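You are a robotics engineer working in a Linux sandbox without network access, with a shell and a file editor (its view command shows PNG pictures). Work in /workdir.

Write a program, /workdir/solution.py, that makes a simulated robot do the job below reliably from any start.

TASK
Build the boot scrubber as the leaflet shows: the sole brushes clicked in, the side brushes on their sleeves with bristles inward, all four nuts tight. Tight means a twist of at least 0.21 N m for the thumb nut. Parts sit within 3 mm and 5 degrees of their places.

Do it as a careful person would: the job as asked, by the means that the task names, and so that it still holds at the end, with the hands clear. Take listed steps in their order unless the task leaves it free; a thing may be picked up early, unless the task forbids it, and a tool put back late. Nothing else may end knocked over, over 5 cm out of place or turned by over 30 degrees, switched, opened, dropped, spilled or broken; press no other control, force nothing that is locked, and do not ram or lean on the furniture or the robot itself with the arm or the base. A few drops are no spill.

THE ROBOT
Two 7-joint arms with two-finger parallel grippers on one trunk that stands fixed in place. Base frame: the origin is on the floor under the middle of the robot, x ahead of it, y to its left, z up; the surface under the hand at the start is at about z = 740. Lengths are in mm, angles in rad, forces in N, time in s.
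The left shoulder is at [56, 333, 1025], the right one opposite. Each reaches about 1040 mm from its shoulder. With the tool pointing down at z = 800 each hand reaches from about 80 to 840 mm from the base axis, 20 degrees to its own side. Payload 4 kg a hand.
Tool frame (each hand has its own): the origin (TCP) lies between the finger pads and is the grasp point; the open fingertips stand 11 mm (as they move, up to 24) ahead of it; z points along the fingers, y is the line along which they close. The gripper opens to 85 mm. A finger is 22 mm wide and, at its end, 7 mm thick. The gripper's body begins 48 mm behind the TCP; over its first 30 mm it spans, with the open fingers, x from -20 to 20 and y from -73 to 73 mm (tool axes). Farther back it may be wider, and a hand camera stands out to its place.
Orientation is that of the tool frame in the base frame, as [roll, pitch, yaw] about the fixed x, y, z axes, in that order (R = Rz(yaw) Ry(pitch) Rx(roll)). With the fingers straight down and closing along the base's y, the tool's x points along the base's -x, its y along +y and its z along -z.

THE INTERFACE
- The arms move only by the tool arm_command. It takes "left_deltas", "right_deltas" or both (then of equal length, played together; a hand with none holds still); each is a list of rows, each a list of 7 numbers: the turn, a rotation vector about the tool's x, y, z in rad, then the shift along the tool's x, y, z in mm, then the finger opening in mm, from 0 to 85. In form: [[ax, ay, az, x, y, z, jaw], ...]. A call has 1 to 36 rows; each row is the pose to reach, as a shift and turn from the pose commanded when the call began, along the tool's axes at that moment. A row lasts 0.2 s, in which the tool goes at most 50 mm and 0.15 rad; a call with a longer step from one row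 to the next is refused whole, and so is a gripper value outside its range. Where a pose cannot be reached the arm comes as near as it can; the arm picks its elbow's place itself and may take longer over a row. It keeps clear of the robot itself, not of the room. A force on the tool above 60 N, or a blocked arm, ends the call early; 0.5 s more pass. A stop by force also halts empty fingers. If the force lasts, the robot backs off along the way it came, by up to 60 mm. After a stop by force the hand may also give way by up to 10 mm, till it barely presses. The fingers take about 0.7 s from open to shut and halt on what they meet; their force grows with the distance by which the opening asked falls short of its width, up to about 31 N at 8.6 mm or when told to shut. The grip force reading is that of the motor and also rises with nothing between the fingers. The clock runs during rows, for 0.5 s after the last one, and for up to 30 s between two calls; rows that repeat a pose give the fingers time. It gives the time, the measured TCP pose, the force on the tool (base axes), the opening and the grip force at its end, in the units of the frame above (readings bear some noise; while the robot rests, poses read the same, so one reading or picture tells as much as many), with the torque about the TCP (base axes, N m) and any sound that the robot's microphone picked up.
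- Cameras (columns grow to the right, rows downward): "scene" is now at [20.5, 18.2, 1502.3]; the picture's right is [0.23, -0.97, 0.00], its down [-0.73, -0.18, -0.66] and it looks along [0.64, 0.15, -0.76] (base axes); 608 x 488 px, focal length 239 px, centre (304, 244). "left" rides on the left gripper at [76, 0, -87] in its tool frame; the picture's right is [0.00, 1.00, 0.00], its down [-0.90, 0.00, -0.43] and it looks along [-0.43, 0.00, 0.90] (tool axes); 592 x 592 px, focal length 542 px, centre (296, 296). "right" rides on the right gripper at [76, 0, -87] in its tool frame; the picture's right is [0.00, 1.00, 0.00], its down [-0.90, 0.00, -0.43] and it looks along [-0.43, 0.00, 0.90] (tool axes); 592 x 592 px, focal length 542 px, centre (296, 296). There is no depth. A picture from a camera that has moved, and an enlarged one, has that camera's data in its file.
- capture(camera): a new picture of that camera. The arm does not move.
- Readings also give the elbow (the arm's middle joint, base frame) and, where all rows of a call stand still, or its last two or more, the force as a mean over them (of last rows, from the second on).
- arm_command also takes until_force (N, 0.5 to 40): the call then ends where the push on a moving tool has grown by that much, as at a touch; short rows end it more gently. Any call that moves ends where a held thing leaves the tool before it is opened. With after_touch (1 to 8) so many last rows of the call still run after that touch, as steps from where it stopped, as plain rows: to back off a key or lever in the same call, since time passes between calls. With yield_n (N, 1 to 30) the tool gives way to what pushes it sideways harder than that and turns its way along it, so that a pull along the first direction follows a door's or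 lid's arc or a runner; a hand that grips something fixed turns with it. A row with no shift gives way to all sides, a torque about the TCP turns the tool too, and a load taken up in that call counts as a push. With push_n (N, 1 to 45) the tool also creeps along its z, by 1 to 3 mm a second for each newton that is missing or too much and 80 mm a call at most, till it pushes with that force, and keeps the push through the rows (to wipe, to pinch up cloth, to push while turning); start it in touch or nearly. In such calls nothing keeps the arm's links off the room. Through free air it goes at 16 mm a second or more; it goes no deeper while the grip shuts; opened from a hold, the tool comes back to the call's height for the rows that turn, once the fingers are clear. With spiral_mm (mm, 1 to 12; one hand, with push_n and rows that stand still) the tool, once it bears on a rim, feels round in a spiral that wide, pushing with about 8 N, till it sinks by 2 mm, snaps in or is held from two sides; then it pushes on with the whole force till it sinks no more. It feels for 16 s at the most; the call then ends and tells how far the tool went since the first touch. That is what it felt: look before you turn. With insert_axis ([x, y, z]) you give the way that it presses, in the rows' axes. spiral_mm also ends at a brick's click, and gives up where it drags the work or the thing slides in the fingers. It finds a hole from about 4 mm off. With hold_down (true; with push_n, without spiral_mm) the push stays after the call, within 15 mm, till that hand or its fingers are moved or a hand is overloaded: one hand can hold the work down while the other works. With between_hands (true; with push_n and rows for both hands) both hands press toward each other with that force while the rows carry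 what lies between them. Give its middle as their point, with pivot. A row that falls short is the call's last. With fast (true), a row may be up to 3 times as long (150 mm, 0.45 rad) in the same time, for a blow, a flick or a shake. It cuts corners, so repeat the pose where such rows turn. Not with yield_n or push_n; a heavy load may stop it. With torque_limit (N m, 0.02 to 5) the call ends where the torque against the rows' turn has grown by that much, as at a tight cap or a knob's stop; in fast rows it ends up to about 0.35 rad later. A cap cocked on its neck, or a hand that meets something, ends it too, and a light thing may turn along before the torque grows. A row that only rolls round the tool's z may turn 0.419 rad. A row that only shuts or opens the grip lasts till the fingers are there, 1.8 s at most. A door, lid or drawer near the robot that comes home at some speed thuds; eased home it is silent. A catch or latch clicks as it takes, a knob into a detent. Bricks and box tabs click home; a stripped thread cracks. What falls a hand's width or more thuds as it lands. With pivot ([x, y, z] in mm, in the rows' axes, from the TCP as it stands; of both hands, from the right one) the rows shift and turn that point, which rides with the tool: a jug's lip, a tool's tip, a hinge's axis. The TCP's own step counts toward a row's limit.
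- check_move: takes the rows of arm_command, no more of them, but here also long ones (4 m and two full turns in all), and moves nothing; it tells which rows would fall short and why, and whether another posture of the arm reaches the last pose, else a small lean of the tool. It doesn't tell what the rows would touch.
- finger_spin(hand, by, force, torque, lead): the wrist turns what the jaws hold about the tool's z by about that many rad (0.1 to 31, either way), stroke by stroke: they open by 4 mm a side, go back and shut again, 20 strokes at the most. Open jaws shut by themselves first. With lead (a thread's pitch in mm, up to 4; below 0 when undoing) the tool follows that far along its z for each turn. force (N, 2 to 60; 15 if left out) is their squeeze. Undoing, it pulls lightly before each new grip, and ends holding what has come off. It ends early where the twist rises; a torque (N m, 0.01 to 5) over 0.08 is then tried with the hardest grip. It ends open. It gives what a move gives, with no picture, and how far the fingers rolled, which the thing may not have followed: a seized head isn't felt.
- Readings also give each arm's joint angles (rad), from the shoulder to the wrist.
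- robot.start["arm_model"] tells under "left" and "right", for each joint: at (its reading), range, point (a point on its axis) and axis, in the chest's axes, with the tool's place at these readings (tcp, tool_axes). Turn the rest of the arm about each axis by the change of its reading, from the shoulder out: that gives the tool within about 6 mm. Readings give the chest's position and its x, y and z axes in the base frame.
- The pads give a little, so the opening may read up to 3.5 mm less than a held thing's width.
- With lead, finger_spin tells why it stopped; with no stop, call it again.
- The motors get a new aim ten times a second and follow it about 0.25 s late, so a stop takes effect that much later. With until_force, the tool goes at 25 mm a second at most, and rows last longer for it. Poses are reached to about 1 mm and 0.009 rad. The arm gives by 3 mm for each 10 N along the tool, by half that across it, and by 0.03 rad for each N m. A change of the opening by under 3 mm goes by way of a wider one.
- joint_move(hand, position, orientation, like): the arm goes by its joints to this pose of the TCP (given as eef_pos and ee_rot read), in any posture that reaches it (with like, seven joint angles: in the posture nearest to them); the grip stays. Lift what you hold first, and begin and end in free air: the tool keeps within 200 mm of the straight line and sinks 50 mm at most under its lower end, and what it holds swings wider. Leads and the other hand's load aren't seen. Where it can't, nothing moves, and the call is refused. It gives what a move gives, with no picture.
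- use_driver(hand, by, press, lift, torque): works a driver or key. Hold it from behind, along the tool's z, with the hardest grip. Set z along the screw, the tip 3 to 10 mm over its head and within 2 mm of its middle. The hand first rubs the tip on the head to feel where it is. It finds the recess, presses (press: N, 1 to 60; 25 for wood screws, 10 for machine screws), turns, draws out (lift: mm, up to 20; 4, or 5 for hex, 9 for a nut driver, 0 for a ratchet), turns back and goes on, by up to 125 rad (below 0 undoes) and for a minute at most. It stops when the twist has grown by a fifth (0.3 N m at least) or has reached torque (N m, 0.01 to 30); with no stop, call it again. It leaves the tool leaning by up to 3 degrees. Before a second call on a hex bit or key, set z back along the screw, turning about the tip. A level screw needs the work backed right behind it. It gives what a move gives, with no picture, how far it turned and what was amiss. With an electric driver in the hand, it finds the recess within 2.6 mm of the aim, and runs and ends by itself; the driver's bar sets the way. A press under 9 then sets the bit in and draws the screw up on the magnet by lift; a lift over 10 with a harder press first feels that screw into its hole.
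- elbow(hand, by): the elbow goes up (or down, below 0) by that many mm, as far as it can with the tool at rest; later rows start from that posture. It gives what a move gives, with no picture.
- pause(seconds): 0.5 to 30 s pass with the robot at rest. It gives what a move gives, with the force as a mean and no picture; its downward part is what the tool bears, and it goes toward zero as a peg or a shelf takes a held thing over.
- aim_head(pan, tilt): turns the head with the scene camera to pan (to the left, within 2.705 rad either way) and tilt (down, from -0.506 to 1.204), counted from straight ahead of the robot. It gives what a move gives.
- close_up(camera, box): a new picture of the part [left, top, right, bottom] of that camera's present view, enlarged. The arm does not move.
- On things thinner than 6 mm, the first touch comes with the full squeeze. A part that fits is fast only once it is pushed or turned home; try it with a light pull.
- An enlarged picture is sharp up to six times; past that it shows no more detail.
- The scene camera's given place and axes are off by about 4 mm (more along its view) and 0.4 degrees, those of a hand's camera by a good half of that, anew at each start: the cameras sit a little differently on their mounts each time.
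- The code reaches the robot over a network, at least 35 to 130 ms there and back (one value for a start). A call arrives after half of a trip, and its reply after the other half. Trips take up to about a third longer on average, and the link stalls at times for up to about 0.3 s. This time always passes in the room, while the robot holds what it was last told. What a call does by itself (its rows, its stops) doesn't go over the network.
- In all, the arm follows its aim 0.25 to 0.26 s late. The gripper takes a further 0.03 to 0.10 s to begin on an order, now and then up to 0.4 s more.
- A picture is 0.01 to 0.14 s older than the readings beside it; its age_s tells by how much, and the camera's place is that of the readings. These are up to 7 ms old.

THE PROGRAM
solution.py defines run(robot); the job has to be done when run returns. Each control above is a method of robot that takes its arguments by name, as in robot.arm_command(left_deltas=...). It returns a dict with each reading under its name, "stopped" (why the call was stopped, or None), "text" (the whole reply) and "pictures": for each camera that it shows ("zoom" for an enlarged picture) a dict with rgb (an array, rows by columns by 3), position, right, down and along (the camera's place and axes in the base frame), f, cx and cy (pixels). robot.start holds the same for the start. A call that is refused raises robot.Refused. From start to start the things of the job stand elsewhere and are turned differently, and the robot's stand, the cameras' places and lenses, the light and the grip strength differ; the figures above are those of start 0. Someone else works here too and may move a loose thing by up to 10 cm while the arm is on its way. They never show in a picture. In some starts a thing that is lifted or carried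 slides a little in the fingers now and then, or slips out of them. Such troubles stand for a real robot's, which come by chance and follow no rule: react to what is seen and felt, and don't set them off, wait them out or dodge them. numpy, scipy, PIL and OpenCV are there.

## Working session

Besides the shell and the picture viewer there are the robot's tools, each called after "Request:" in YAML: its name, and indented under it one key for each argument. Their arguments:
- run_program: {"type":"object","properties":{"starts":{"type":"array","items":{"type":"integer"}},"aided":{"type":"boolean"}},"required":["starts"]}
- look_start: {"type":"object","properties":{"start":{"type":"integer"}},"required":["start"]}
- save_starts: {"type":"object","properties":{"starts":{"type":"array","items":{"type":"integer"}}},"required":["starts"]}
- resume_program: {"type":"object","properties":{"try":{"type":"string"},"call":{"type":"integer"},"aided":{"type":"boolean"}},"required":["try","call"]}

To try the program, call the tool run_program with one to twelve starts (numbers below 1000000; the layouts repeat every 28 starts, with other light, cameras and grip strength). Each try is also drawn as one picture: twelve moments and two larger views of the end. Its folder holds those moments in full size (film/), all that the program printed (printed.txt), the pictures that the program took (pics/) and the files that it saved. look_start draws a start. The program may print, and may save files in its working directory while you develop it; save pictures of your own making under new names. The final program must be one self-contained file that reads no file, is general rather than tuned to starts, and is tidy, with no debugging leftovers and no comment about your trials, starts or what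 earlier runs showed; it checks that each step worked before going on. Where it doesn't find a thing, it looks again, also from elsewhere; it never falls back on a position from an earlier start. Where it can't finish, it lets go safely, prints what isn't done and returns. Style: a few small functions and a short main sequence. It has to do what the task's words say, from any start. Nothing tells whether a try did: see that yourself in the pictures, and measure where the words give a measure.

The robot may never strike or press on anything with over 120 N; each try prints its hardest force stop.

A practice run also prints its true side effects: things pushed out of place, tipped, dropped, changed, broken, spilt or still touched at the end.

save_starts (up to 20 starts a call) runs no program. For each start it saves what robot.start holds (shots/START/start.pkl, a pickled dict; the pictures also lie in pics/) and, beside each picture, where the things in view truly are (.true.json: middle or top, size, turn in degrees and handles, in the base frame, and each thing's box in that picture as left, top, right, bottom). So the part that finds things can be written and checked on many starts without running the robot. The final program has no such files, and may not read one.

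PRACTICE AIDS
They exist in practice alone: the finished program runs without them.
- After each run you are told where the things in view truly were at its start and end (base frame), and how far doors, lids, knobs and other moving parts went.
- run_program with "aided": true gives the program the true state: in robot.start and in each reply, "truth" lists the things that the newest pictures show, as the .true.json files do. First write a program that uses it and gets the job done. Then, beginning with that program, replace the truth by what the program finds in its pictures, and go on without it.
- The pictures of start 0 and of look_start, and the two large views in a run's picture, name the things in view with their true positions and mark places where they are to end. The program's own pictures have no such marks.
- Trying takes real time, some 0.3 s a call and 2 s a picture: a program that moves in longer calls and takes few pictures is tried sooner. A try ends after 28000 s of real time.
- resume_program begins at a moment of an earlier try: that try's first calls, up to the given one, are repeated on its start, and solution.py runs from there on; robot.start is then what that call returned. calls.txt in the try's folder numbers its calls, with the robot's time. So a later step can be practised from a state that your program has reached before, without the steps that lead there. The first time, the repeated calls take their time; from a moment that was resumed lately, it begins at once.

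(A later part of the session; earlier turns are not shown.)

View /workdir/pics/chk_sleeves.png

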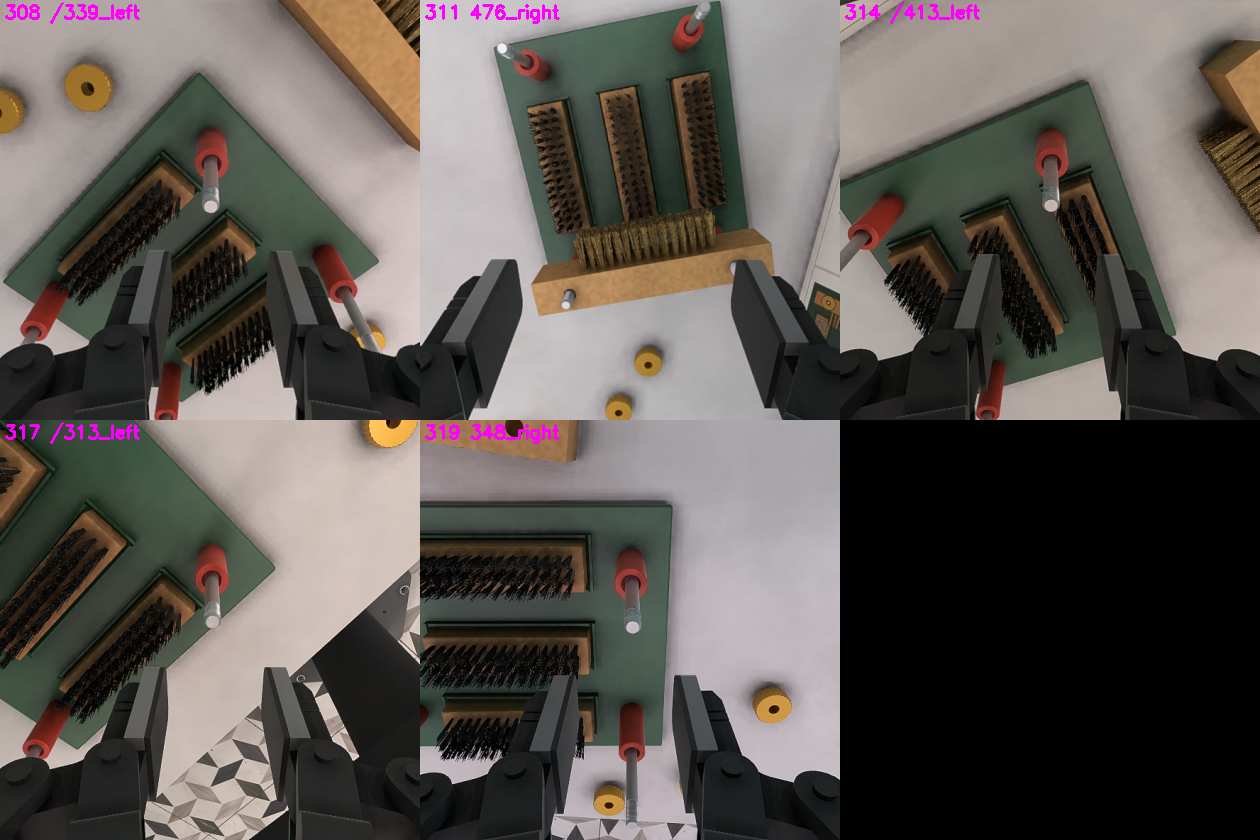

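View /workdir/pics/chk_last.png

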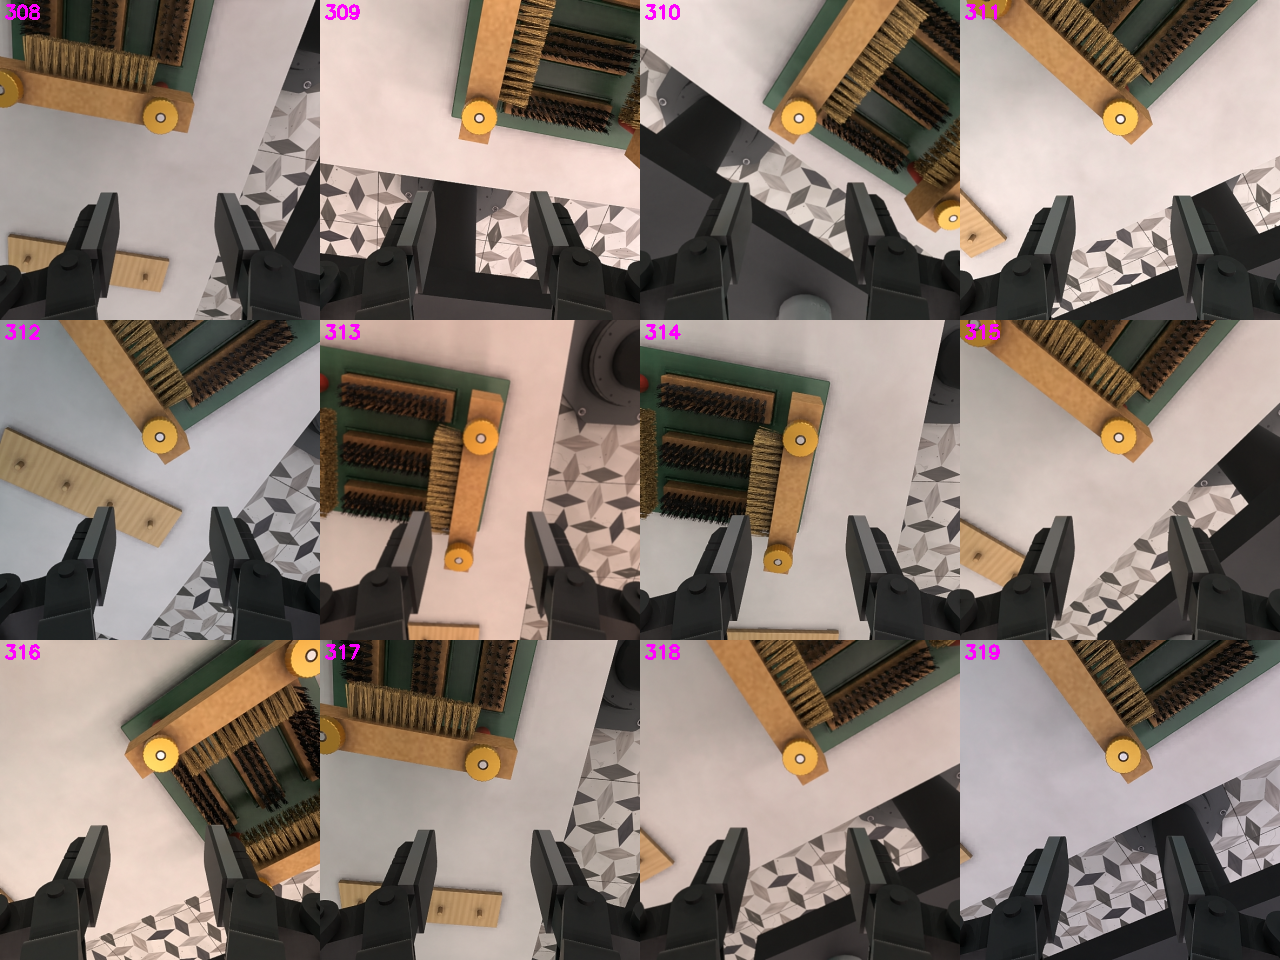

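```bash
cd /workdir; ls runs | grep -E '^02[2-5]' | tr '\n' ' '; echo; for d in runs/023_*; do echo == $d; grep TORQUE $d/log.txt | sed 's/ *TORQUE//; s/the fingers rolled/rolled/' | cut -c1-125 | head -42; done
```

```text
022_start56 022_start57 022_start69 023_start56 023_start57 023_start62 023_start69 024_start56 025_start100 025_start101 025_start102 025_start103 025_start104 025_start105 025_start106 025_start107 025_start108 025_start109 025_start110 025_start111 
== runs/023_start56
  712.2 final 2.0
  717.7 spin {'by': -0.35, 'torque': 1.0, 'force': 60} (22.0, [436.0, -23.0, 851.0], [-88.0])  ['fingers rolled: -0.349', 'st
  733.1 shut T -0.016+-0.020 h-113.54 w29.5 f28.6  20.0
  746.9 turn 0 T 0.023+-0.031 h-115.03 w29.5 f28.0  19.0
  760.6 turn 1 T 0.025+-0.023 h-116.69 w29.5 f29.3  18.0
  774.4 turn 2 T -0.004+-0.025 h-118.29 w29.5 f28.9  18.0
  788.1 turn 3 T -0.032+-0.022 h-119.90 w29.5 f28.4  18.0
  801.9 turn 4 T -0.029+-0.020 h-121.50 w28.8 f28.8  18.0
  815.6 turn 5 T -0.006+-0.025 h-123.05 w28.8 f28.7  18.0
  829.4 turn 6 T -0.004+-0.033 h-124.59 w28.8 f28.7  16.0
  843.1 turn 7 T -0.012+-0.044 h-126.31 w28.3 f28.5  15.0
  856.9 turn 8 T 0.037+-0.025 h-127.98 w28.3 f28.7  13.0
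  870.6 turn 9 T -0.004+-0.067 h-129.52 w28.3 f28.9  12.0
  884.4 turn 10 T 0.034+-0.039 h-131.01 w28.3 f28.9  11.0
  898.1 turn 11 T 0.038+-0.085 h-132.50 w28.3 f28.8  10.0
  911.9 turn 12 T 0.036+-0.059 h-133.93 w28.3 f29.0  8.0
  925.6 turn 13 T 0.040+-0.050 h-135.71 w28.3 f28.7  7.0
  939.4 turn 14 T 0.073+-0.077 h-137.20 w28.3 f28.8  5.0
  953.2 turn 15 T 0.048+-0.050 h-138.80 w28.3 f28.7  4.0
  966.9 turn 16 T 0.160+-0.074 h-140.47 w28.6 f28.8  2.0
  980.7 turn 17 T 0.138+-0.047 h-142.01 w28.6 f29.4  1.0
  994.4 turn 18 T 0.103+-0.114 h-143.50 w28.6 f28.6  0.0
 1008.2 turn 19 T 0.155+-0.127 h-145.34 w28.6 f29.2  -2.0
 1021.9 turn 20 T 0.173+-0.107 h-146.54 w28.6 f29.0  -3.0
 1035.7 turn 21 T 0.160+-0.127 h-148.20 w28.6 f28.2  -4.0
 1036.8 open -4.0
 1048.3 spin {'by': 5, 'lead': 1.25, 'torque': 0.3} (-2.0, [436.0, -23.0, 851.0], [-88.0])  ['fingers rolled: 0.017', 'stroke
 1063.5 spin {'by': 5, 'lead': 1.25, 'torque': 0.3} (-3.0, [436.0, -23.0, 851.0], [-88.0])  ['fingers rolled: 1.239', 'stroke
 1084.8 spin {'by': 5, 'lead': 1.25, 'torque': 1.0} (-4.0, [436.0, -22.0, 851.0], [-88.0])  ['fingers rolled: 4.992', 'stroke
 1116.7 spin {'by': 5, 'lead': 1.25, 'torque': 1.0} (-5.0, [436.0, -23.0, 851.0], [-88.0])  ['fingers rolled: 4.992', 'stroke
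 1157.6 spin {'by': 5, 'lead': 1.25, 'torque': 1.0} (-6.0, [436.0, -23.0, 851.0], [-88.0])  ['fingers rolled: 4.992', 'stroke
== runs/023_start57
  810.7 final -89.0
  816.2 spin {'by': -0.35, 'torque': 1.0, 'force': 60} (-69.0, [517.0, -193.0, 851.0], [-92.0])  ['fingers rolled: -0.349', '
  831.6 shut T -0.019+-0.020 h-139.09 w28.9 f20.6  20.0
  845.3 turn 0 T -0.005+-0.027 h-140.52 w28.9 f20.9  20.0
  858.9 turn 1 T -0.008+-0.035 h-142.30 w28.6 f20.9  18.0
  872.6 turn 2 T 0.020+-0.021 h-143.50 w28.6 f20.8  17.0
  886.3 turn 3 T 0.011+-0.046 h-145.39 w28.6 f21.3  15.0
  900.0 turn 4 T 0.026+-0.036 h-146.88 w28.6 f20.5  14.0
  913.6 turn 5 T 0.030+-0.033 h-148.43 w28.6 f20.8  12.0
  927.3 turn 6 T 0.044+-0.034 h-149.81 w28.6 f21.5  11.0
  941.0 turn 7 T 0.080+-0.048 h-151.70 w28.6 f20.0  9.0
  954.7 turn 8 T 0.043+-0.089 h-153.07 w28.6 f20.6  8.0
  968.4 turn 9 T 0.033+-0.082 h-154.79 w28.6 f20.3  7.0
  982.0 turn 10 T 0.018+-0.117 h-156.28 w28.6 f21.0  5.0
  995.7 turn 11 T 0.068+-0.111 h-158.00 w28.5 f21.1  4.0
 1009.4 turn 12 T 0.080+-0.137 h-159.43 w28.9 f21.3  3.0
 1023.0 turn 13 T 0.111+-0.116 h-161.09 w28.9 f20.5  1.0
 1036.7 turn 14 T 0.136+-0.138 h-162.58 w28.9 f20.5  0.0
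 1051.2 turn 15 T 0.150+-0.071 h-164.42 w28.9 f20.7  -1.0
 1065.0 turn 16 T 0.156+-0.094 h-165.79 w28.9 f20.8  -1.0
 1078.7 turn 17 T 0.165+-0.066 h-167.28 w28.8 f20.9  -2.0
 1092.4 turn 18 T 0.120+-0.061 h-169.11 w28.8 f20.8  -2.0
 1106.1 turn 19 T 0.117+-0.081 h-170.72 w28.8 f20.9  -3.0
 1120.5 turn 20 T 0.146+-0.087 h-172.21 w29.4 f21.0  -3.0
 1134.2 turn 21 T 0.110+-0.076 h-173.93 w29.4 f20.9  -3.0
 1135.2 open -3.0
 1150.6 spin {'by': 5, 'lead': 1.25, 'torque': 0.3} (-92.0, [516.0, -193.0, 851.0], [-92.0])  ['fingers rolled: 1.065', 'stro
 1161.8 spin {'by': 5, 'lead': 1.25, 'torque': 0.3} (-92.0, [516.0, -193.0, 851.0], [-92.0])  ['fingers rolled: 0.017', 'stro
 1183.1 spin {'by': 5, 'lead': 1.25, 'torque': 1.0} (-93.0, [516.0, -193.0, 851.0], [-92.0])  ['fingers rolled: 4.992', 'stro
 1213.2 spin {'by': 5, 'lead': 1.25, 'torque': 1.0} (-93.0, [516.0, -193.0, 851.0], [-92.0])  ['fingers rolled: 4.992', 'stro
 1244.6 spin {'by': 5, 'lead': 1.25, 'torque': 1.0} (-93.0, [516.0, -193.0, 851.0], [-92.0])  ['fingers rolled: 4.992', 'stro
== runs/023_start62
  776.9 final -96.0
  782.5 spin {'by': -0.35, 'torque': 1.0, 'force': 60} (-83.0, [455.0, 52.0, 851.0], [-9.0])  ['fingers rolled: -0.349', 'str
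  788.2 spin {'by': -0.35, 'torque': 1.0, 'force': 60} (-63.0, [455.0, 52.0, 851.0], [-9.0])  ['fingers rolled: -0.349', 'str
  805.9 shut T 0.027+-0.016 h176.22 w28.0 f37.9  20.0
  819.8 turn 0 T 0.033+-0.022 h174.50 w28.0 f37.7  18.0
  833.9 turn 1 T 0.042+-0.018 h173.01 w28.0 f37.7  17.0
  848.0 turn 2 T 0.040+-0.025 h171.41 w28.0 f37.4  15.0
  862.1 turn 3 T 0.036+-0.032 h169.69 w28.0 f37.4  14.0
  876.1 turn 4 T 0.056+-0.015 h168.02 w28.0 f37.2  12.0
  890.1 turn 5 T 0.048+-0.041 h166.36 w28.0 f38.0  10.0
  904.2 turn 6 T 0.025+-0.065 h164.93 w28.0 f37.4  9.0
  918.3 turn 7 T 0.066+-0.044 h163.27 w28.0 f37.3  7.0
  932.2 turn 8 T -0.011+-0.051 h161.49 w28.0 f37.8  6.0
  946.2 turn 9 T 0.055+-0.103 h160.00 w28.0 f38.0  4.0
  960.2 turn 10 T 0.062+-0.102 h158.57 w28.0 f37.8  3.0
  975.0 turn 11 T 0.109+-0.110 h156.80 w28.0 f37.8  1.0
  989.0 turn 12 T 0.113+-0.086 h155.42 w28.0 f37.7  0.0
 1003.0 turn 13 T 0.132+-0.131 h153.59 w28.7 f37.9  -1.0
 1017.0 turn 14 T 0.150+-0.130 h152.33 w28.7 f37.7  -3.0
 1031.0 turn 15 T 0.137+-0.147 h150.38 w28.7 f38.0  -4.0
 1044.9 turn 16 T 0.168+-0.130 h149.17 w28.7 f38.2  -5.0
 1058.9 turn 17 T 0.132+-0.141 h147.28 w28.7 f38.0  -7.0
 1073.7 turn 18 T 0.155+-0.093 h145.91 w28.7 f37.9  -8.0
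 1087.6 turn 19 T 0.257+-0.118 h144.30 w28.7 f37.7  -10.0
 1101.6 turn 20 T 0.203+-0.144 h142.70 w28.7 f38.0  -11.0
 1115.7 turn 21 T 0.235+-0.163 h141.10 w28.7 f38.0  -12.0
 1116.9 open -12.0
 1131.5 spin {'by': 5, 'lead': 1.25, 'torque': 0.3} (-109.0, [455.0, 52.0, 851.0], [-9.0])  ['fingers rolled: 1.222', 'stroke
 1143.1 spin {'by': 5, 'lead': 1.25, 'torque': 0.3} (-109.0, [455.0, 52.0, 851.0], [-9.0])  ['fingers rolled: 0.017', 'stroke
 1180.6 spin {'by': 5, 'lead': 1.25, 'torque': 1.0} (-110.0, [455.0, 52.0, 851.0], [-9.0])  ['fingers rolled: 2.496', 'stroke
 1222.7 spin {'by': 5, 'lead': 1.25, 'torque': 1.0} (-111.0, [455.0, 52.0, 851.0], [-9.0])  ['fingers rolled: 3.665', 'stroke
 1257.3 spin {'by': 5, 'lead': 1.25, 'torque': 1.0} (-112.0, [455.0, 52.0, 851.0], [-9.0])  ['fingers rolled: 4.992', 'stroke
== runs/023_start69
  724.7 final -72.0
  730.3 spin {'by': -0.35, 'torque': 1.0, 'force': 60} (-52.0, [417.0, -37.0, 851.0], [-92.0])  ['fingers rolled: -0.349', 's
  745.2 shut T -0.019+-0.026 h-117.43 w29.2 f34.6  21.0
  758.7 turn 0 T -0.036+-0.020 h-118.92 w28.7 f35.1  22.0
  772.2 turn 1 T -0.007+-0.033 h-120.58 w28.7 f34.6  22.0
  785.8 turn 2 T -0.007+-0.026 h-122.07 w28.7 f35.1  20.0
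  799.3 turn 3 T 0.008+-0.038 h-123.68 w28.7 f34.5  19.0
  812.9 turn 4 T -0.017+-0.022 h-125.17 w28.7 f34.2  18.0
  826.4 turn 5 T 0.007+-0.026 h-126.71 w28.7 f34.4  16.0
  839.9 turn 6 T 0.005+-0.020 h-128.20 w28.2 f35.0  15.0
  853.5 turn 7 T 0.033+-0.034 h-129.87 w28.2 f34.6  13.0
  867.0 turn 8 T 0.048+-0.024 h-131.59 w28.2 f34.8  12.0
  880.5 turn 9 T 0.034+-0.037 h-133.07 w28.2 f34.9  10.0
  894.0 turn 10 T 0.026+-0.047 h-134.74 w28.2 f35.2  9.0
  907.6 turn 11 T -0.039+-0.079 h-136.40 w28.2 f35.1  7.0
  921.1 turn 12 T 0.024+-0.129 h-137.89 w28.2 f34.9  6.0
  934.7 turn 13 T 0.070+-0.100 h-139.66 w28.2 f34.8  5.0
  948.2 turn 14 T 0.068+-0.127 h-141.10 w28.2 f35.1  3.0
  961.7 turn 15 T 0.025+-0.095 h-142.70 w28.2 f34.9  2.0
  975.3 turn 16 T 0.059+-0.096 h-144.19 w28.2 f34.4  1.0
  988.8 turn 17 T 0.109+-0.129 h-145.79 w28.8 f34.9  -1.0
 1002.4 turn 18 T 0.142+-0.140 h-147.63 w28.8 f35.0  -2.0
 1015.9 turn 19 T 0.145+-0.118 h-149.00 w28.8 f34.8  -4.0
 1029.4 turn 20 T 0.062+-0.052 h-150.72 w28.8 f34.9  -5.0
 1043.0 turn 21 T 0.232+-0.108 h-152.10 w28.8 f35.1  -6.0
 1044.0 open -6.0
 1068.7 spin {'by': 5, 'lead': 1.25, 'torque': 0.3} (-80.0, [417.0, -37.0, 851.0], [-92.0])  ['fingers rolled: 1.676', 'strok
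 1080.2 spin {'by': 5, 'lead': 1.25, 'torque': 0.3} (-81.0, [417.0, -37.0, 851.0], [-92.0])  ['fingers rolled: 0.0', 'strokes
 1119.0 spin {'by': 5, 'lead': 1.25, 'torque': 1.0} (-82.0, [417.0, -37.0, 851.0], [-92.0])  ['fingers rolled: 2.688', 'strok
 1152.6 spin {'by': 5, 'lead': 1.25, 'torque': 1.0} (-84.0, [417.0, -37.0, 851.0], [-92.0])  ['fingers rolled: 4.992', 'strok
 1192.8 spin {'by': 5, 'lead': 1.25, 'torque': 1.0} (-85.0, [417.0, -37.0, 851.0], [-92.0])  ['fingers rolled: 3.665', 'strok
```

```bash
cd /workdir; for d in runs/025_*; do echo "$(basename $d) $(grep TORQUE $d/log.txt | sed 's/.*TORQUE//' | tr -d '\n' | cut -c1-200)"; done; grep -A22 -m1 '> tighten' runs/025_start100/log.txt | cut -c1-330 | grep -i 'finge'
```

```text
025_start100  [-149.0, -155.0, -159.0, -159.0]  [-95.0, -101.0, -103.0, -105.0]  [-86.0, -89.0, -93.0, -94.0]  [79.0, 77.0, 77.0, 76.0] 
025_start101  [-17.0, -23.0, -24.0, -27.0] heard: thud [-55.0, -60.0, -63.0, -65.0] heard: thud [-40.0, -43.0, -45.0, -47.0]  [120.0, 111.0, 109.0, 108.0] 
025_start102  [-30.0, -32.0, -33.0, -35.0]  [139.0, 137.0, 136.0, 134.0]  [-84.0, -87.0, -89.0, -90.0]  [50.0, 47.0, 45.0, 43.0] 
025_start103  [-5.0, -11.0, -12.0, -13.0]  [172.0, 160.0, 159.0, 157.0]  [153.0, 147.0, 146.0, 144.0]  [111.0, 101.0, 98.0, 97.0] 
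025_start104  [27.0, 25.0, 22.0, 19.0]  [10.0, 8.0, 1.0, 1.0]  [21.0, 13.0, 13.0, 12.0]  [168.0, 160.0, 157.0, 156.0] 
025_start105  [-103.0, -109.0, -111.0, -112.0]  [-18.0, -22.0, -24.0, -26.0]  [-110.0, -116.0, -118.0, -120.0]  [15.0, 10.0, 7.0, 5.0] 
025_start106  [148.0, 139.0, 138.0, 137.0]  [-180.0, 179.0, 177.0, 175.0]  [-105.0, -115.0, -119.0, -120.0]  [-75.0, -76.0, -77.0, -77.0] 
025_start107  [58.0, 52.0, 50.0, 48.0]  [16.0, 13.0, 11.0, 9.0]  [10.0, 5.0, 3.0, 1.0]  [-73.0, -78.0, -81.0, -83.0] 
025_start108  [-25.0, -26.0, -28.0, -29.0] heard: thud [165.0, 163.0, 162.0, 160.0] heard: thud [156.0, 155.0, 154.0, 153.0]  [31.0, 29.0, 27.0, 26.0] 
025_start109  [-73.0, -80.0, -84.0, -84.0]  [28.0, 26.0, 22.0, 22.0]  [34.0, 27.0, 27.0, 26.0]  [22.0, 16.0, 14.0, 12.0] 
025_start110  [-9.0, -11.0, -12.0, -14.0]  [159.0, 158.0, 156.0, 155.0]  [102.0, 100.0, 98.0, 96.0]  [-145.0, -148.0, -151.0, -152.0] 
025_start111  [-12.0, -19.0, -21.0, -23.0]  [94.0, 89.0, 87.0, 86.0]  [166.0, 164.0, 162.0, 160.0]  [18.0, 16.0, 14.0, 12.0] 
  982.0  . #597 r finge 0  [ 598.8 -169.2  876.2] h3.6 l[-0.4 -0.6] F [-0.4, -0.3, -0.3] w 43.3 q [0.7, 0.8, 0.7, 1.4, -0.6, 1.2, -3.0] fingers rolled: 16.057 strokes: 6
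 1054.8  . #598 r finge 0  [ 599.2 -169.2  873.7] h3.1 l[-0.2 -0.5] F [0.1, 0.4, 0.0] w 43.3 q [0.7, 0.8, 0.7, 1.4, -0.6, 1.2, -3.0] fingers rolled: 15.708 strokes: 6
 1102.3  . #599 r finge 0  [ 598.7 -169.3  873.7] h175.5 l[0.6 0. ] F [-0.4, 0.1, -0.9] w 43.8 q [0.3, 0.7, 0.0, 1.3, -0.0, 1.1, -0.4] fingers rolled: 6.301 strokes: 5 stopped: the twist at the wrist rose to the torque asked for
```

Request:
run_program:
  starts: [320,321,322,323,324,325,326,327,328,329,330,331]

```text
start 320: the program ran to its end; ended at 2057 s after 765 calls; force stops 0; side effects: none; picture: runs/030_start320/film.png
truly, at the start (base frame, mm): scrubber plate middle [625.0, 21.0, 799.0], turned -110.0 degrees; side brush middle [406.0, -170.0, 762.0], turned -97.0 degrees; side brush middle [532.0, -382.0, 762.0], turned -95.0 degrees; spacer sleeve middle [407.0, 111.0, 765.0], turned 90.0 degrees; spacer sleeve middle [586.0, 344.0, 765.0], turned -96.0 degrees; spacer sleeve middle [387.0, 495.0, 765.0], turned 8.0 degrees; spacer sleeve middle [454.0, 211.0, 765.0], turned -77.0 degrees; sole brush middle [396.0, 300.0, 762.0], turned -133.0 degrees; sole brush middle [690.0, 438.0, 762.0], turned 96.0 degrees; sole brush middle [705.0, 271.0, 762.0], turned 104.0 degrees; thumb nut middle [750.0, -178.0, 748.0], turned 43.0 degrees; thumb nut middle [438.0, -358.0, 748.0], turned 45.0 degrees; thumb nut middle [767.0, -315.0, 748.0], turned 7.0 degrees; thumb nut middle [653.0, -261.0, 748.0], turned -79.0 degrees
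truly, at the end (base frame, mm): scrubber plate middle [581.0, 50.0, 799.0], turned -110.0 degrees; side brush middle [554.0, -24.0, 821.0], turned -21.0 degrees; side brush middle [608.0, 123.0, 821.0], turned 160.0 degrees; spacer sleeve middle [487.0, -13.0, 774.0], turned 66.0 degrees; spacer sleeve middle [611.0, -60.0, 774.0], turned -145.0 degrees; spacer sleeve middle [551.0, 159.0, 774.0], turned -37.0 degrees; spacer sleeve middle [675.0, 113.0, 774.0], turned -72.0 degrees; sole brush middle [642.0, 27.0, 772.0], turned 70.0 degrees; sole brush middle [581.0, 50.0, 772.0], turned -110.0 degrees; sole brush middle [519.0, 73.0, 772.0], turned 70.0 degrees; thumb nut middle [674.0, 113.0, 851.0], turned 32.0 degrees; thumb nut middle [611.0, -59.0, 851.0], turned -21.0 degrees; thumb nut middle [551.0, 159.0, 851.0], turned 6.0 degrees; thumb nut middle [487.0, -14.0, 851.0], turned -138.0 degrees
The boot scrubber is built.

start 321: the program ran to its end; ended at 1938 s after 696 calls; force stops 0; side effects: none; picture: runs/030_start321/film.png
truly, at the start (base frame, mm): scrubber plate middle [487.0, 53.0, 799.0], turned -92.0 degrees; side brush middle [492.0, -149.0, 762.0], turned 171.0 degrees; side brush middle [519.0, -352.0, 762.0], turned 70.0 degrees; spacer sleeve middle [456.0, 395.0, 765.0], turned -101.0 degrees; spacer sleeve middle [482.0, 525.0, 750.0], turned 177.0 degrees; spacer sleeve middle [700.0, 365.0, 765.0], turned 141.0 degrees; spacer sleeve middle [381.0, 524.0, 765.0], turned 53.0 degrees; sole brush middle [467.0, 293.0, 762.0], turned -117.0 degrees; sole brush middle [664.0, 302.0, 762.0], turned -174.0 degrees; sole brush middle [693.0, 110.0, 762.0], turned -54.0 degrees; thumb nut middle [729.0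, -204.0, 748.0], turned -38.0 degrees; thumb nut middle [740.0, -126.0, 748.0], turned 39.0 degrees; thumb nut middle [734.0, -63.0, 748.0], turned -60.0 degrees; thumb nut middle [646.0, -117.0, 748.0], turned -23.0 degrees
truly, at the end (base frame, mm): scrubber plate middle [486.0, 53.0, 799.0], turned -92.0 degrees; side brush middle [490.0, 131.0, 821.0], turned 178.0 degrees; side brush middle [483.0, -25.0, 821.0], turned -3.0 degrees; spacer sleeve middle [556.0, 142.0, 774.0], turned 104.0 degrees; spacer sleeve middle [424.0, 148.0, 774.0], turned 11.0 degrees; sole brush middle [420.0, 55.0, 772.0], turned 88.0 degrees; sole brush middle [552.0, 51.0, 772.0], turned 88.0 degrees; sole brush middle [486.0, 53.0, 772.0], turned -92.0 degrees; thumb nut middle [549.0, -41.0, 851.0], turned -72.0 degrees; thumb nut middle [556.0, 142.0, 851.0], turned -37.0 degrees; thumb nut middle [424.0, 147.0, 851.0], turned -157.0 degrees; thumb nut middle [417.0, -37.0, 851.0], turned -87.0 degrees
The boot scrubber is built.

start 322: the program ran to its end; ended at 2331 s after 974 calls; force stops 0; side effects: none; picture: runs/030_start322/film.png
truly, at the start (base frame, mm): scrubber plate middle [493.0, -87.0, 799.0], turned -20.0 degrees; side brush middle [544.0, -276.0, 762.0], turned -3.0 degrees; side brush middle [498.0, -424.0, 762.0], turned -92.0 degrees; spacer sleeve middle [754.0, 218.0, 765.0], turned -126.0 degrees; spacer sleeve middle [444.0, 224.0, 765.0], turned 100.0 degrees; spacer sleeve middle [454.0, 157.0, 765.0], turned 82.0 degrees; spacer sleeve middle [869.0, 187.0, 765.0], turned -80.0 degrees; sole brush middle [505.0, 384.0, 762.0], turned 157.0 degrees; sole brush middle [516.0, 189.0, 762.0], turned 75.0 degrees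; sole brush middle [713.0, 77.0, 762.0], turned 128.0 degrees; thumb nut middle [703.0, -95.0, 748.0], turned -21.0 degrees; thumb nut middle [601.0, -432.0, 748.0], turned 164.0 degrees; thumb nut middle [708.0, -300.0, 748.0], turned -72.0 degrees; thumb nut middle [798.0, -375.0, 748.0], turned 93.0 degrees
truly, at the end (base frame, mm): scrubber plate middle [492.0, -87.0, 799.0], turned -20.0 degrees; side brush middle [418.0, -61.0, 821.0], turned -110.0 degrees; side brush middle [565.0, -114.0, 821.0], turned 70.0 degrees; spacer sleeve middle [602.0, -57.0, 774.0], turned 36.0 degrees; spacer sleeve middle [429.0, 6.0, 774.0], turned 87.0 degrees; spacer sleeve middle [384.0, -118.0, 774.0], turned 82.0 degrees; spacer sleeve middle [556.0, -181.0, 774.0], turned -130.0 degrees; sole brush middle [470.0, -149.0, 772.0], turned 160.0 degrees; sole brush middle [515.0, -25.0, 772.0], turned 160.0 degrees; sole brush middle [492.0, -87.0, 772.0], turned 160.0 degrees; thumb nut middle [556.0, -181.0, 851.0], turned -19.0 degrees; thumb nut middle [383.0, -118.0, 851.0], turned -154.0 degrees; thumb nut middle [429.0, 6.0, 851.0], turned -39.0 degrees; thumb nut middle [601.0, -57.0, 851.0], turned 96.0 degrees; shoe nozzle middle [640.0, 925.0, 793.0], turned -90.0 degrees
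trouble: a sole brush slipped from the fingers
trouble: a sleeve slipped from the fingers
trouble: a sleeve slipped from the fingers
trouble: a sleeve slipped from the fingers
The boot scrubber is built.

start 323: the program ran to its end; ended at 2260 s after 852 calls; force stops 0; side effects: none; picture: runs/030_start323/film.png
truly, at the start (base frame, mm): scrubber plate middle [611.0, 36.0, 799.0], turned -91.0 degrees; side brush middle [534.0, -165.0, 762.0], turned 5.0 degrees; side brush middle [777.0, -395.0, 762.0], turned 104.0 degrees; spacer sleeve middle [465.0, 488.0, 765.0], turned -93.0 degrees; spacer sleeve middle [455.0, 312.0, 765.0], turned -26.0 degrees; spacer sleeve middle [522.0, 500.0, 765.0], turned -102.0 degrees; spacer sleeve middle [627.0, 505.0, 765.0], turned -95.0 degrees; sole brush middle [695.0, 211.0, 762.0], turned -164.0 degrees; sole brush middle [553.0, 245.0, 762.0], turned 73.0 degrees; sole brush middle [440.0, 150.0, 762.0], turned -83.0 degrees; thumb nut middle [821.0, -233.0, 748.0], turned -107.0 degrees; thumb nut middle [739.0, -130.0, 748.0], turned 7.0 degrees; thumb nut middle [554.0, -345.0, 748.0], turned 165.0 degrees; thumb nut middle [748.0, -251.0, 748.0], turned 8.0 degrees
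truly, at the end (base frame, mm): scrubber plate middle [611.0, 36.0, 799.0], turned -91.0 degrees; side brush middle [609.0, -41.0, 821.0], turned -1.0 degrees; side brush middle [612.0, 114.0, 821.0], turned 179.0 degrees; spacer sleeve middle [544.0, -54.0, 774.0], turned -156.0 degrees; spacer sleeve middle [546.0, 130.0, 774.0], turned -59.0 degrees; spacer sleeve middle [679.0, 127.0, 774.0], turned -146.0 degrees; sole brush middle [677.0, 35.0, 772.0], turned 89.0 degrees; sole brush middle [611.0, 36.0, 772.0], turned -91.0 degrees; sole brush middle [545.0, 37.0, 772.0], turned -91.0 degrees; thumb nut middle [679.0, 127.0, 851.0], turned -44.0 degrees; thumb nut middle [675.0, -57.0, 851.0], turned -82.0 degrees; thumb nut middle [543.0, -55.0, 851.0], turned 122.0 degrees; thumb nut middle [547.0, 129.0, 851.0], turned -36.0 degrees
trouble: a sleeve slipped from the fingers
trouble: a side brush slipped from the fingers
The boot scrubber is built.

start 324: the program ran to its end; ended at 2074 s after 784 calls; force stops 0; side effects: none; picture: runs/030_start324/film.png
truly, at the start (base frame, mm): scrubber plate middle [501.0, -111.0, 799.0], turned 114.0 degrees; side brush middle [547.0, -356.0, 762.0], turned -9.0 degrees; side brush middle [467.0, -456.0, 762.0], turned -180.0 degrees; spacer sleeve middle [714.0, 33.0, 765.0], turned 5.0 degrees; spacer sleeve middle [407.0, 93.0, 765.0], turned 106.0 degrees; spacer sleeve middle [616.0, 80.0, 765.0], turned -61.0 degrees; spacer sleeve middle [405.0, 184.0, 765.0], turned -150.0 degrees; sole brush middle [510.0, 148.0, 762.0], turned 104.0 degrees; sole brush middle [733.0, -45.0, 762.0], turned -14.0 degrees; sole brush middle [499.0, 387.0, 762.0], turned -123.0 degrees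; thumb nut middle [576.0, -536.0, 748.0], turned -123.0 degrees; thumb nut middle [730.0, -177.0, 748.0], turned -112.0 degrees; thumb nut middle [681.0, -289.0, 748.0], turned 91.0 degrees; leaflet middle [907.0, -130.0, 873.0], turned -90.0 degrees
truly, at the end (base frame, mm): scrubber plate middle [502.0, -112.0, 799.0], turned 114.0 degrees; side brush middle [534.0, -182.0, 821.0], turned 24.0 degrees; side brush middle [471.0, -40.0, 821.0], turned -156.0 degrees; spacer sleeve middle [600.0, -169.0, 774.0], turned 20.0 degrees; spacer sleeve middle [478.0, -222.0, 774.0], turned 88.0 degrees; spacer sleeve middle [525.0, -1.0, 774.0], turned -89.0 degrees; spacer sleeve middle [404.0, -54.0, 774.0], turned 172.0 degrees; sole brush middle [562.0, -85.0, 772.0], turned 113.0 degrees; sole brush middle [502.0, -112.0, 772.0], turned 114.0 degrees; sole brush middle [441.0, -138.0, 772.0], turned 114.0 degrees; thumb nut middle [478.0, -222.0, 851.0], turned -108.0 degrees; thumb nut middle [599.0, -169.0, 851.0], turned -152.0 degrees; thumb nut middle [525.0, -1.0, 851.0], turned -80.0 degrees; thumb nut middle [404.0, -54.0, 851.0], turned 99.0 degrees; shoe nozzle middle [640.0, 875.0, 793.0], turned -90.0 degrees; boot nozzle middle [632.0, 945.0, 793.0], turned -90.0 degrees
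The boot scrubber is built.

start 325: the program ran to its end; ended at 2789 s after 1736 calls; force stops 0; side effects: none; picture: runs/030_start325/film.png
truly, at the start (base frame, mm): scrubber plate middle [548.0, 20.0, 799.0], turned -90.0 degrees; side brush middle [527.0, -193.0, 762.0], turned -169.0 degrees; side brush middle [546.0, -305.0, 762.0], turned 177.0 degrees; spacer sleeve middle [393.0, 45.0, 765.0], turned 146.0 degrees; spacer sleeve middle [554.0, 521.0, 765.0], turned -107.0 degrees; spacer sleeve middle [711.0, 349.0, 765.0], turned -143.0 degrees; spacer sleeve middle [515.0, 557.0, 765.0], turned 79.0 degrees; sole brush middle [462.0, 241.0, 762.0], turned 36.0 degrees; sole brush middle [660.0, 259.0, 762.0], turned -15.0 degrees; sole brush middle [833.0, 372.0, 762.0], turned 168.0 degrees; thumb nut middle [470.0, -441.0, 748.0], turned -45.0 degrees; thumb nut middle [677.0, -430.0, 748.0], turned -10.0 degrees; thumb nut middle [547.0, -442.0, 748.0], turned 73.0 degrees; thumb nut middle [551.0, -387.0, 748.0], turned -141.0 degrees; leaflet middle [811.0, -96.0, 873.0], turned -86.0 degrees
truly, at the end (base frame, mm): scrubber plate middle [548.0, 20.0, 799.0], turned -90.0 degrees; side brush middle [527.0, -193.0, 762.0], turned -169.0 degrees; side brush middle [546.0, -305.0, 762.0], turned 177.0 degrees; spacer sleeve middle [416.0, 26.0, 750.0], turned 154.0 degrees; spacer sleeve middle [554.0, 521.0, 765.0], turned -107.0 degrees; spacer sleeve middle [711.0, 349.0, 765.0], turned -143.0 degrees; sole brush middle [482.0, 20.0, 772.0], turned -90.0 degrees; sole brush middle [614.0, 20.0, 772.0], turned -90.0 degrees; sole brush middle [548.0, 20.0, 772.0], turned 90.0 degrees; thumb nut middle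 [470.0, -441.0, 748.0], turned -45.0 degrees; thumb nut middle [677.0, -430.0, 748.0], turned -10.0 degrees; thumb nut middle [547.0, -442.0, 748.0], turned 73.0 degrees; thumb nut middle [551.0, -387.0, 748.0], turned -141.0 degrees
trouble: a sleeve slipped from the fingers
trouble: a sleeve slipped from the fingers
trouble: no sleeve is to be found
trouble: no sleeve is to be found
trouble: no sleeve is to be found
trouble: no sleeve is to be found
trouble: no sleeve is to be found
trouble: no sleeve is to be found
Not fitted: ['sleeve', 'sleeve', 'sleeve', 'sleeve', 'side brush', 'side brush', 'nut', 'nut', 'nut', 'nut'] - nuts not tight: 4

start 326: the program ran to its end; ended at 2095 s after 738 calls; force stops 0; side effects: none; picture: runs/030_start326/film.png
truly, at the start (base frame, mm): scrubber plate middle [548.0, -80.0, 799.0], turned -90.0 degrees; side brush middle [567.0, -324.0, 762.0], turned -37.0 degrees; side brush middle [499.0, -570.0, 762.0], turned -168.0 degrees; spacer sleeve middle [358.0, 78.0, 765.0], turned 101.0 degrees; spacer sleeve middle [392.0, 240.0, 765.0], turned -6.0 degrees; spacer sleeve middle [726.0, 297.0, 765.0], turned 61.0 degrees; spacer sleeve middle [508.0, 374.0, 750.0], turned -2.0 degrees; sole brush middle [613.0, 168.0, 762.0], turned 3.0 degrees; sole brush middle [393.0, -98.0, 762.0], turned 98.0 degrees; sole brush middle [834.0, 267.0, 762.0], turned -103.0 degrees; thumb nut middle [655.0, -442.0, 748.0], turned -22.0 degrees; thumb nut middle [741.0, -61.0, 748.0], turned -104.0 degrees; thumb nut middle [561.0, -461.0, 748.0], turned 135.0 degrees; thumb nut middle [724.0, -138.0, 748.0], turned 97.0 degrees
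truly, at the end (base frame, mm): scrubber plate middle [548.0, -80.0, 799.0], turned -90.0 degrees; side brush middle [547.0, -158.0, 821.0], turned 0.0 degrees; side brush middle [548.0, -2.0, 821.0], turned -180.0 degrees; spacer sleeve middle [482.0, -172.0, 774.0], turned 66.0 degrees; spacer sleeve middle [481.0, 12.0, 774.0], turned -44.0 degrees; spacer sleeve middle [614.0, 12.0, 774.0], turned 36.0 degrees; spacer sleeve middle [614.0, -172.0, 774.0], turned -150.0 degrees; sole brush middle [482.0, -80.0, 772.0], turned -90.0 degrees; sole brush middle [614.0, -80.0, 772.0], turned 90.0 degrees; sole brush middle [548.0, -80.0, 772.0], turned 90.0 degrees; thumb nut middle [614.0, -172.0, 851.0], turned -48.0 degrees; thumb nut middle [614.0, 12.0, 851.0], turned -94.0 degrees; thumb nut middle [482.0, -172.0, 851.0], turned 125.0 degrees; thumb nut middle [482.0, 12.0, 851.0], turned 42.0 degrees; shoe nozzle middle [640.0, 925.0, 793.0], turned -90.0 degrees
The boot scrubber is built.

start 327: the program ran to its end; ended at 2120 s after 867 calls; force stops 0; side effects: none; picture: runs/030_start327/film.png
truly, at the start (base frame, mm): scrubber plate middle [643.0, -93.0, 799.0], turned -87.0 degrees; side brush middle [609.0, -310.0, 762.0], turned -179.0 degrees; side brush middle [563.0, -495.0, 762.0], turned -96.0 degrees; spacer sleeve middle [694.0, 154.0, 765.0], turned 153.0 degrees; spacer sleeve middle [817.0, -12.0, 765.0], turned 134.0 degrees; spacer sleeve middle [481.0, 194.0, 765.0], turned 126.0 degrees; spacer sleeve middle [651.0, 229.0, 765.0], turned 19.0 degrees; sole brush middle [594.0, 134.0, 762.0], turned -136.0 degrees; sole brush middle [784.0, 207.0, 762.0], turned 92.0 degrees; sole brush middle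 [469.0, 50.0, 762.0], turned -92.0 degrees; thumb nut middle [724.0, -563.0, 748.0], turned 7.0 degrees; thumb nut middle [809.0, -144.0, 748.0], turned 135.0 degrees; thumb nut middle [747.0, -280.0, 748.0], turned 143.0 degrees; thumb nut middle [768.0, -353.0, 748.0], turned -167.0 degrees
truly, at the end (base frame, mm): scrubber plate middle [606.0, -122.0, 799.0], turned -87.0 degrees; side brush middle [603.0, -44.0, 821.0], turned -177.0 degrees; side brush middle [611.0, -200.0, 821.0], turned 3.0 degrees; spacer sleeve middle [677.0, -211.0, 774.0], turned 80.0 degrees; spacer sleeve middle [668.0, -28.0, 774.0], turned 148.0 degrees; spacer sleeve middle [536.0, -34.0, 774.0], turned 102.0 degrees; spacer sleeve middle [545.0, -218.0, 774.0], turned -32.0 degrees; sole brush middle [606.0, -122.0, 772.0], turned -87.0 degrees; sole brush middle [672.0, -119.0, 772.0], turned -87.0 degrees; sole brush middle [540.0, -126.0, 772.0], turned -87.0 degrees; thumb nut middle [668.0, -27.0, 851.0], turned -1.0 degrees; thumb nut middle [677.0, -211.0, 851.0], turned 25.0 degrees; thumb nut middle [545.0, -218.0, 851.0], turned 145.0 degrees; thumb nut middle [536.0, -34.0, 851.0], turned 165.0 degrees
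The boot scrubber is built.

start 328: the program ran to its end; ended at 2331 s after 838 calls; force stops 0; side effects: none; picture: runs/030_start328/film.png
truly, at the start (base frame, mm): scrubber plate middle [527.0, -45.0, 799.0], turned -3.0 degrees; side brush middle [507.0, -330.0, 762.0], turned 7.0 degrees; side brush middle [514.0, -500.0, 762.0], turned 76.0 degrees; spacer sleeve middle [591.0, 308.0, 773.0], turned -98.0 degrees; spacer sleeve middle [709.0, 102.0, 765.0], turned -174.0 degrees; spacer sleeve middle [458.0, 402.0, 765.0], turned -118.0 degrees; spacer sleeve middle [520.0, 307.0, 773.0], turned -6.0 degrees; sole brush middle [474.0, 186.0, 762.0], turned 126.0 degrees; sole brush middle [746.0, 234.0, 762.0], turned -82.0 degrees; sole brush middle [699.0, 411.0, 762.0], turned 157.0 degrees; thumb nut middle [846.0, -387.0, 748.0], turned 25.0 degrees; thumb nut middle [758.0, -98.0, 748.0], turned 96.0 degrees; thumb nut middle [708.0, -154.0, 748.0], turned 114.0 degrees; thumb nut middle [747.0, -340.0, 748.0], turned -45.0 degrees
truly, at the end (base frame, mm): scrubber plate middle [527.0, -45.0, 799.0], turned -3.0 degrees; side brush middle [449.0, -41.0, 821.0], turned -93.0 degrees; side brush middle [605.0, -49.0, 821.0], turned 87.0 degrees; spacer sleeve middle [623.0, 16.0, 774.0], turned -97.0 degrees; spacer sleeve middle [615.0, -116.0, 774.0], turned 20.0 degrees; spacer sleeve middle [439.0, 26.0, 774.0], turned 169.0 degrees; spacer sleeve middle [431.0, -106.0, 774.0], turned -54.0 degrees; sole brush middle [531.0, 21.0, 772.0], turned 177.0 degrees; sole brush middle [527.0, -45.0, 772.0], turned -3.0 degrees; sole brush middle [524.0, -111.0, 772.0], turned 177.0 degrees; thumb nut middle [623.0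, 16.0, 851.0], turned 40.0 degrees; thumb nut middle [615.0, -116.0, 851.0], turned 26.0 degrees; thumb nut middle [432.0, -106.0, 851.0], turned 165.0 degrees; thumb nut middle [439.0, 26.0, 851.0], turned 5.0 degrees
trouble: a sole brush is not in its place
trouble: a sleeve slipped from the fingers
trouble: a side brush is not where it was
The boot scrubber is built.

start 329: the program ran to its end; ended at 2087 s after 762 calls; force stops 0; side effects: none; picture: runs/030_start329/film.png
truly, at the start (base frame, mm): scrubber plate middle [574.0, 6.0, 799.0], turned -92.0 degrees; side brush middle [361.0, -140.0, 762.0], turned 85.0 degrees; side brush middle [521.0, -359.0, 762.0], turned 12.0 degrees; spacer sleeve middle [444.0, 313.0, 765.0], turned 36.0 degrees; spacer sleeve middle [446.0, 477.0, 750.0], turned -1.0 degrees; spacer sleeve middle [496.0, 216.0, 765.0], turned 116.0 degrees; spacer sleeve middle [385.0, 471.0, 765.0], turned -145.0 degrees; sole brush middle [624.0, 245.0, 762.0], turned 45.0 degrees; sole brush middle [408.0, 159.0, 762.0], turned -96.0 degrees; sole brush middle [753.0, -37.0, 762.0], turned -81.0 degrees; thumb nut middle [565.0, -163.0, 748.0], turned -176.0 degrees; thumb nut middle [505.0, -156.0, 748.0], turned -40.0 degrees; thumb nut middle [876.0, -252.0, 748.0], turned 158.0 degrees; thumb nut middle [695.0, -166.0, 748.0], turned -38.0 degrees
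truly, at the end (base frame, mm): scrubber plate middle [574.0, 6.0, 799.0], turned -92.0 degrees; side brush middle [577.0, 84.0, 821.0], turned 178.0 degrees; side brush middle [571.0, -71.0, 821.0], turned -2.0 degrees; spacer sleeve middle [506.0, -84.0, 774.0], turned -2.0 degrees; spacer sleeve middle [643.0, 96.0, 774.0], turned 107.0 degrees; spacer sleeve middle [511.0, 101.0, 774.0], turned 174.0 degrees; sole brush middle [574.0, 6.0, 772.0], turned -92.0 degrees; sole brush middle [508.0, 8.0, 772.0], turned -92.0 degrees; sole brush middle [640.0, 4.0, 772.0], turned -92.0 degrees; thumb nut middle [637.0, -88.0, 851.0], turned -118.0 degrees; thumb nut middle [510.0, 100.0, 851.0], turned 9.0 degrees; thumb nut middle [642.0, 96.0, 851.0], turned -136.0 degrees; thumb nut middle [505.0, -84.0, 851.0], turned -21.0 degrees
trouble: a sole brush is not where it was
The boot scrubber is built.

start 330: the program ran to its end; ended at 2279 s after 901 calls; force stops 0; side effects: none; picture: runs/030_start330/film.png
truly, at the start (base frame, mm): scrubber plate middle [704.0, -24.0, 799.0], turned 176.0 degrees; side brush middle [475.0, -108.0, 762.0], turned 116.0 degrees; side brush middle [532.0, -363.0, 762.0], turned 166.0 degrees; spacer sleeve middle [433.0, 169.0, 765.0], turned -70.0 degrees; spacer sleeve middle [560.0, 141.0, 765.0], turned -124.0 degrees; spacer sleeve middle [660.0, 225.0, 765.0], turned 40.0 degrees; spacer sleeve middle [631.0, 147.0, 765.0], turned -69.0 degrees; sole brush middle [792.0, 412.0, 762.0], turned -59.0 degrees; sole brush middle [509.0, 238.0, 762.0], turned 65.0 degrees; sole brush middle [754.0, 233.0, 762.0], turned 60.0 degrees; thumb nut middle [489.0, 68.0, 748.0], turned 85.0 degrees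; thumb nut middle [646.0, -221.0, 748.0], turned -164.0 degrees; thumb nut middle [749.0, -518.0, 748.0], turned 103.0 degrees; thumb nut middle [631.0, -451.0, 748.0], turned -124.0 degrees
truly, at the end (base frame, mm): scrubber plate middle [578.0, -15.0, 799.0], turned 176.0 degrees; side brush middle [657.0, -20.0, 821.0], turned 85.0 degrees; side brush middle [500.0, -9.0, 821.0], turned -95.0 degrees; spacer sleeve middle [492.0, 59.0, 774.0], turned -70.0 degrees; spacer sleeve middle [482.0, -74.0, 774.0], turned -150.0 degrees; spacer sleeve middle [665.0, -88.0, 774.0], turned 3.0 degrees; spacer sleeve middle [675.0, 43.0, 774.0], turned -86.0 degrees; sole brush middle [573.0, -81.0, 772.0], turned 175.0 degrees; sole brush middle [584.0, 51.0, 772.0], turned -5.0 degrees; sole brush middle [578.0, -15.0, 772.0], turned 175.0 degrees; thumb nut middle [482.0, -74.0, 851.0], turned 108.0 degrees; thumb nut middle [665.0, -88.0, 851.0], turned -123.0 degrees; thumb nut middle [675.0, 44.0, 851.0], turned 124.0 degrees; thumb nut middle [492.0, 58.0, 851.0], turned -73.0 degrees
trouble: a side brush is not where it was
The boot scrubber is built.

start 331: the program ran to its end; ended at 1843 s after 695 calls; force stops 0; side effects: none; picture: runs/030_start331/film.png
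truly, at the start (base frame, mm): scrubber plate middle [555.0, -63.0, 799.0], turned 94.0 degrees; side brush middle [517.0, -269.0, 762.0], turned 2.0 degrees; side brush middle [473.0, -447.0, 762.0], turned 103.0 degrees; spacer sleeve middle [513.0, 112.0, 765.0], turned 8.0 degrees; spacer sleeve middle [556.0, 365.0, 765.0], turned -74.0 degrees; spacer sleeve middle [404.0, -64.0, 765.0], turned 137.0 degrees; spacer sleeve middle [673.0, 111.0, 765.0], turned 66.0 degrees; sole brush middle [591.0, 170.0, 762.0], turned -75.0 degrees; sole brush middle [703.0, 224.0, 762.0], turned -32.0 degrees; sole brush middle [381.0, 298.0, 762.0], turned 106.0 degrees; thumb nut middle [701.0, -435.0, 748.0], turned 35.0 degrees; thumb nut middle [712.0, -275.0, 748.0], turned 44.0 degrees; thumb nut middle [756.0, -99.0, 748.0], turned -4.0 degrees; thumb nut middle [726.0, -335.0, 748.0], turned -57.0 degrees
truly, at the end (base frame, mm): scrubber plate middle [555.0, -63.0, 799.0], turned 94.0 degrees; side brush middle [560.0, -141.0, 821.0], turned 4.0 degrees; side brush middle [549.0, 16.0, 821.0], turned -176.0 degrees; spacer sleeve middle [483.0, 24.0, 774.0], turned 26.0 degrees; spacer sleeve middle [495.0, -159.0, 774.0], turned 119.0 degrees; sole brush middle [555.0, -63.0, 772.0], turned -86.0 degrees; sole brush middle [489.0, -68.0, 772.0], turned -86.0 degrees; sole brush middle [620.0, -58.0, 772.0], turned 94.0 degrees; thumb nut middle [495.0, -159.0, 851.0], turned -6.0 degrees; thumb nut middle [627.0, -150.0, 851.0], turned 52.0 degrees; thumb nut middle [614.0, 33.0, 851.0], turned -10.0 degrees; thumb nut middle [482.0, 24.0, 851.0], turned -91.0 degrees; shoe nozzle middle [640.0, 925.0, 793.0], turned -90.0 degrees
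trouble: a nut is not where it was
The boot scrubber is built.
```

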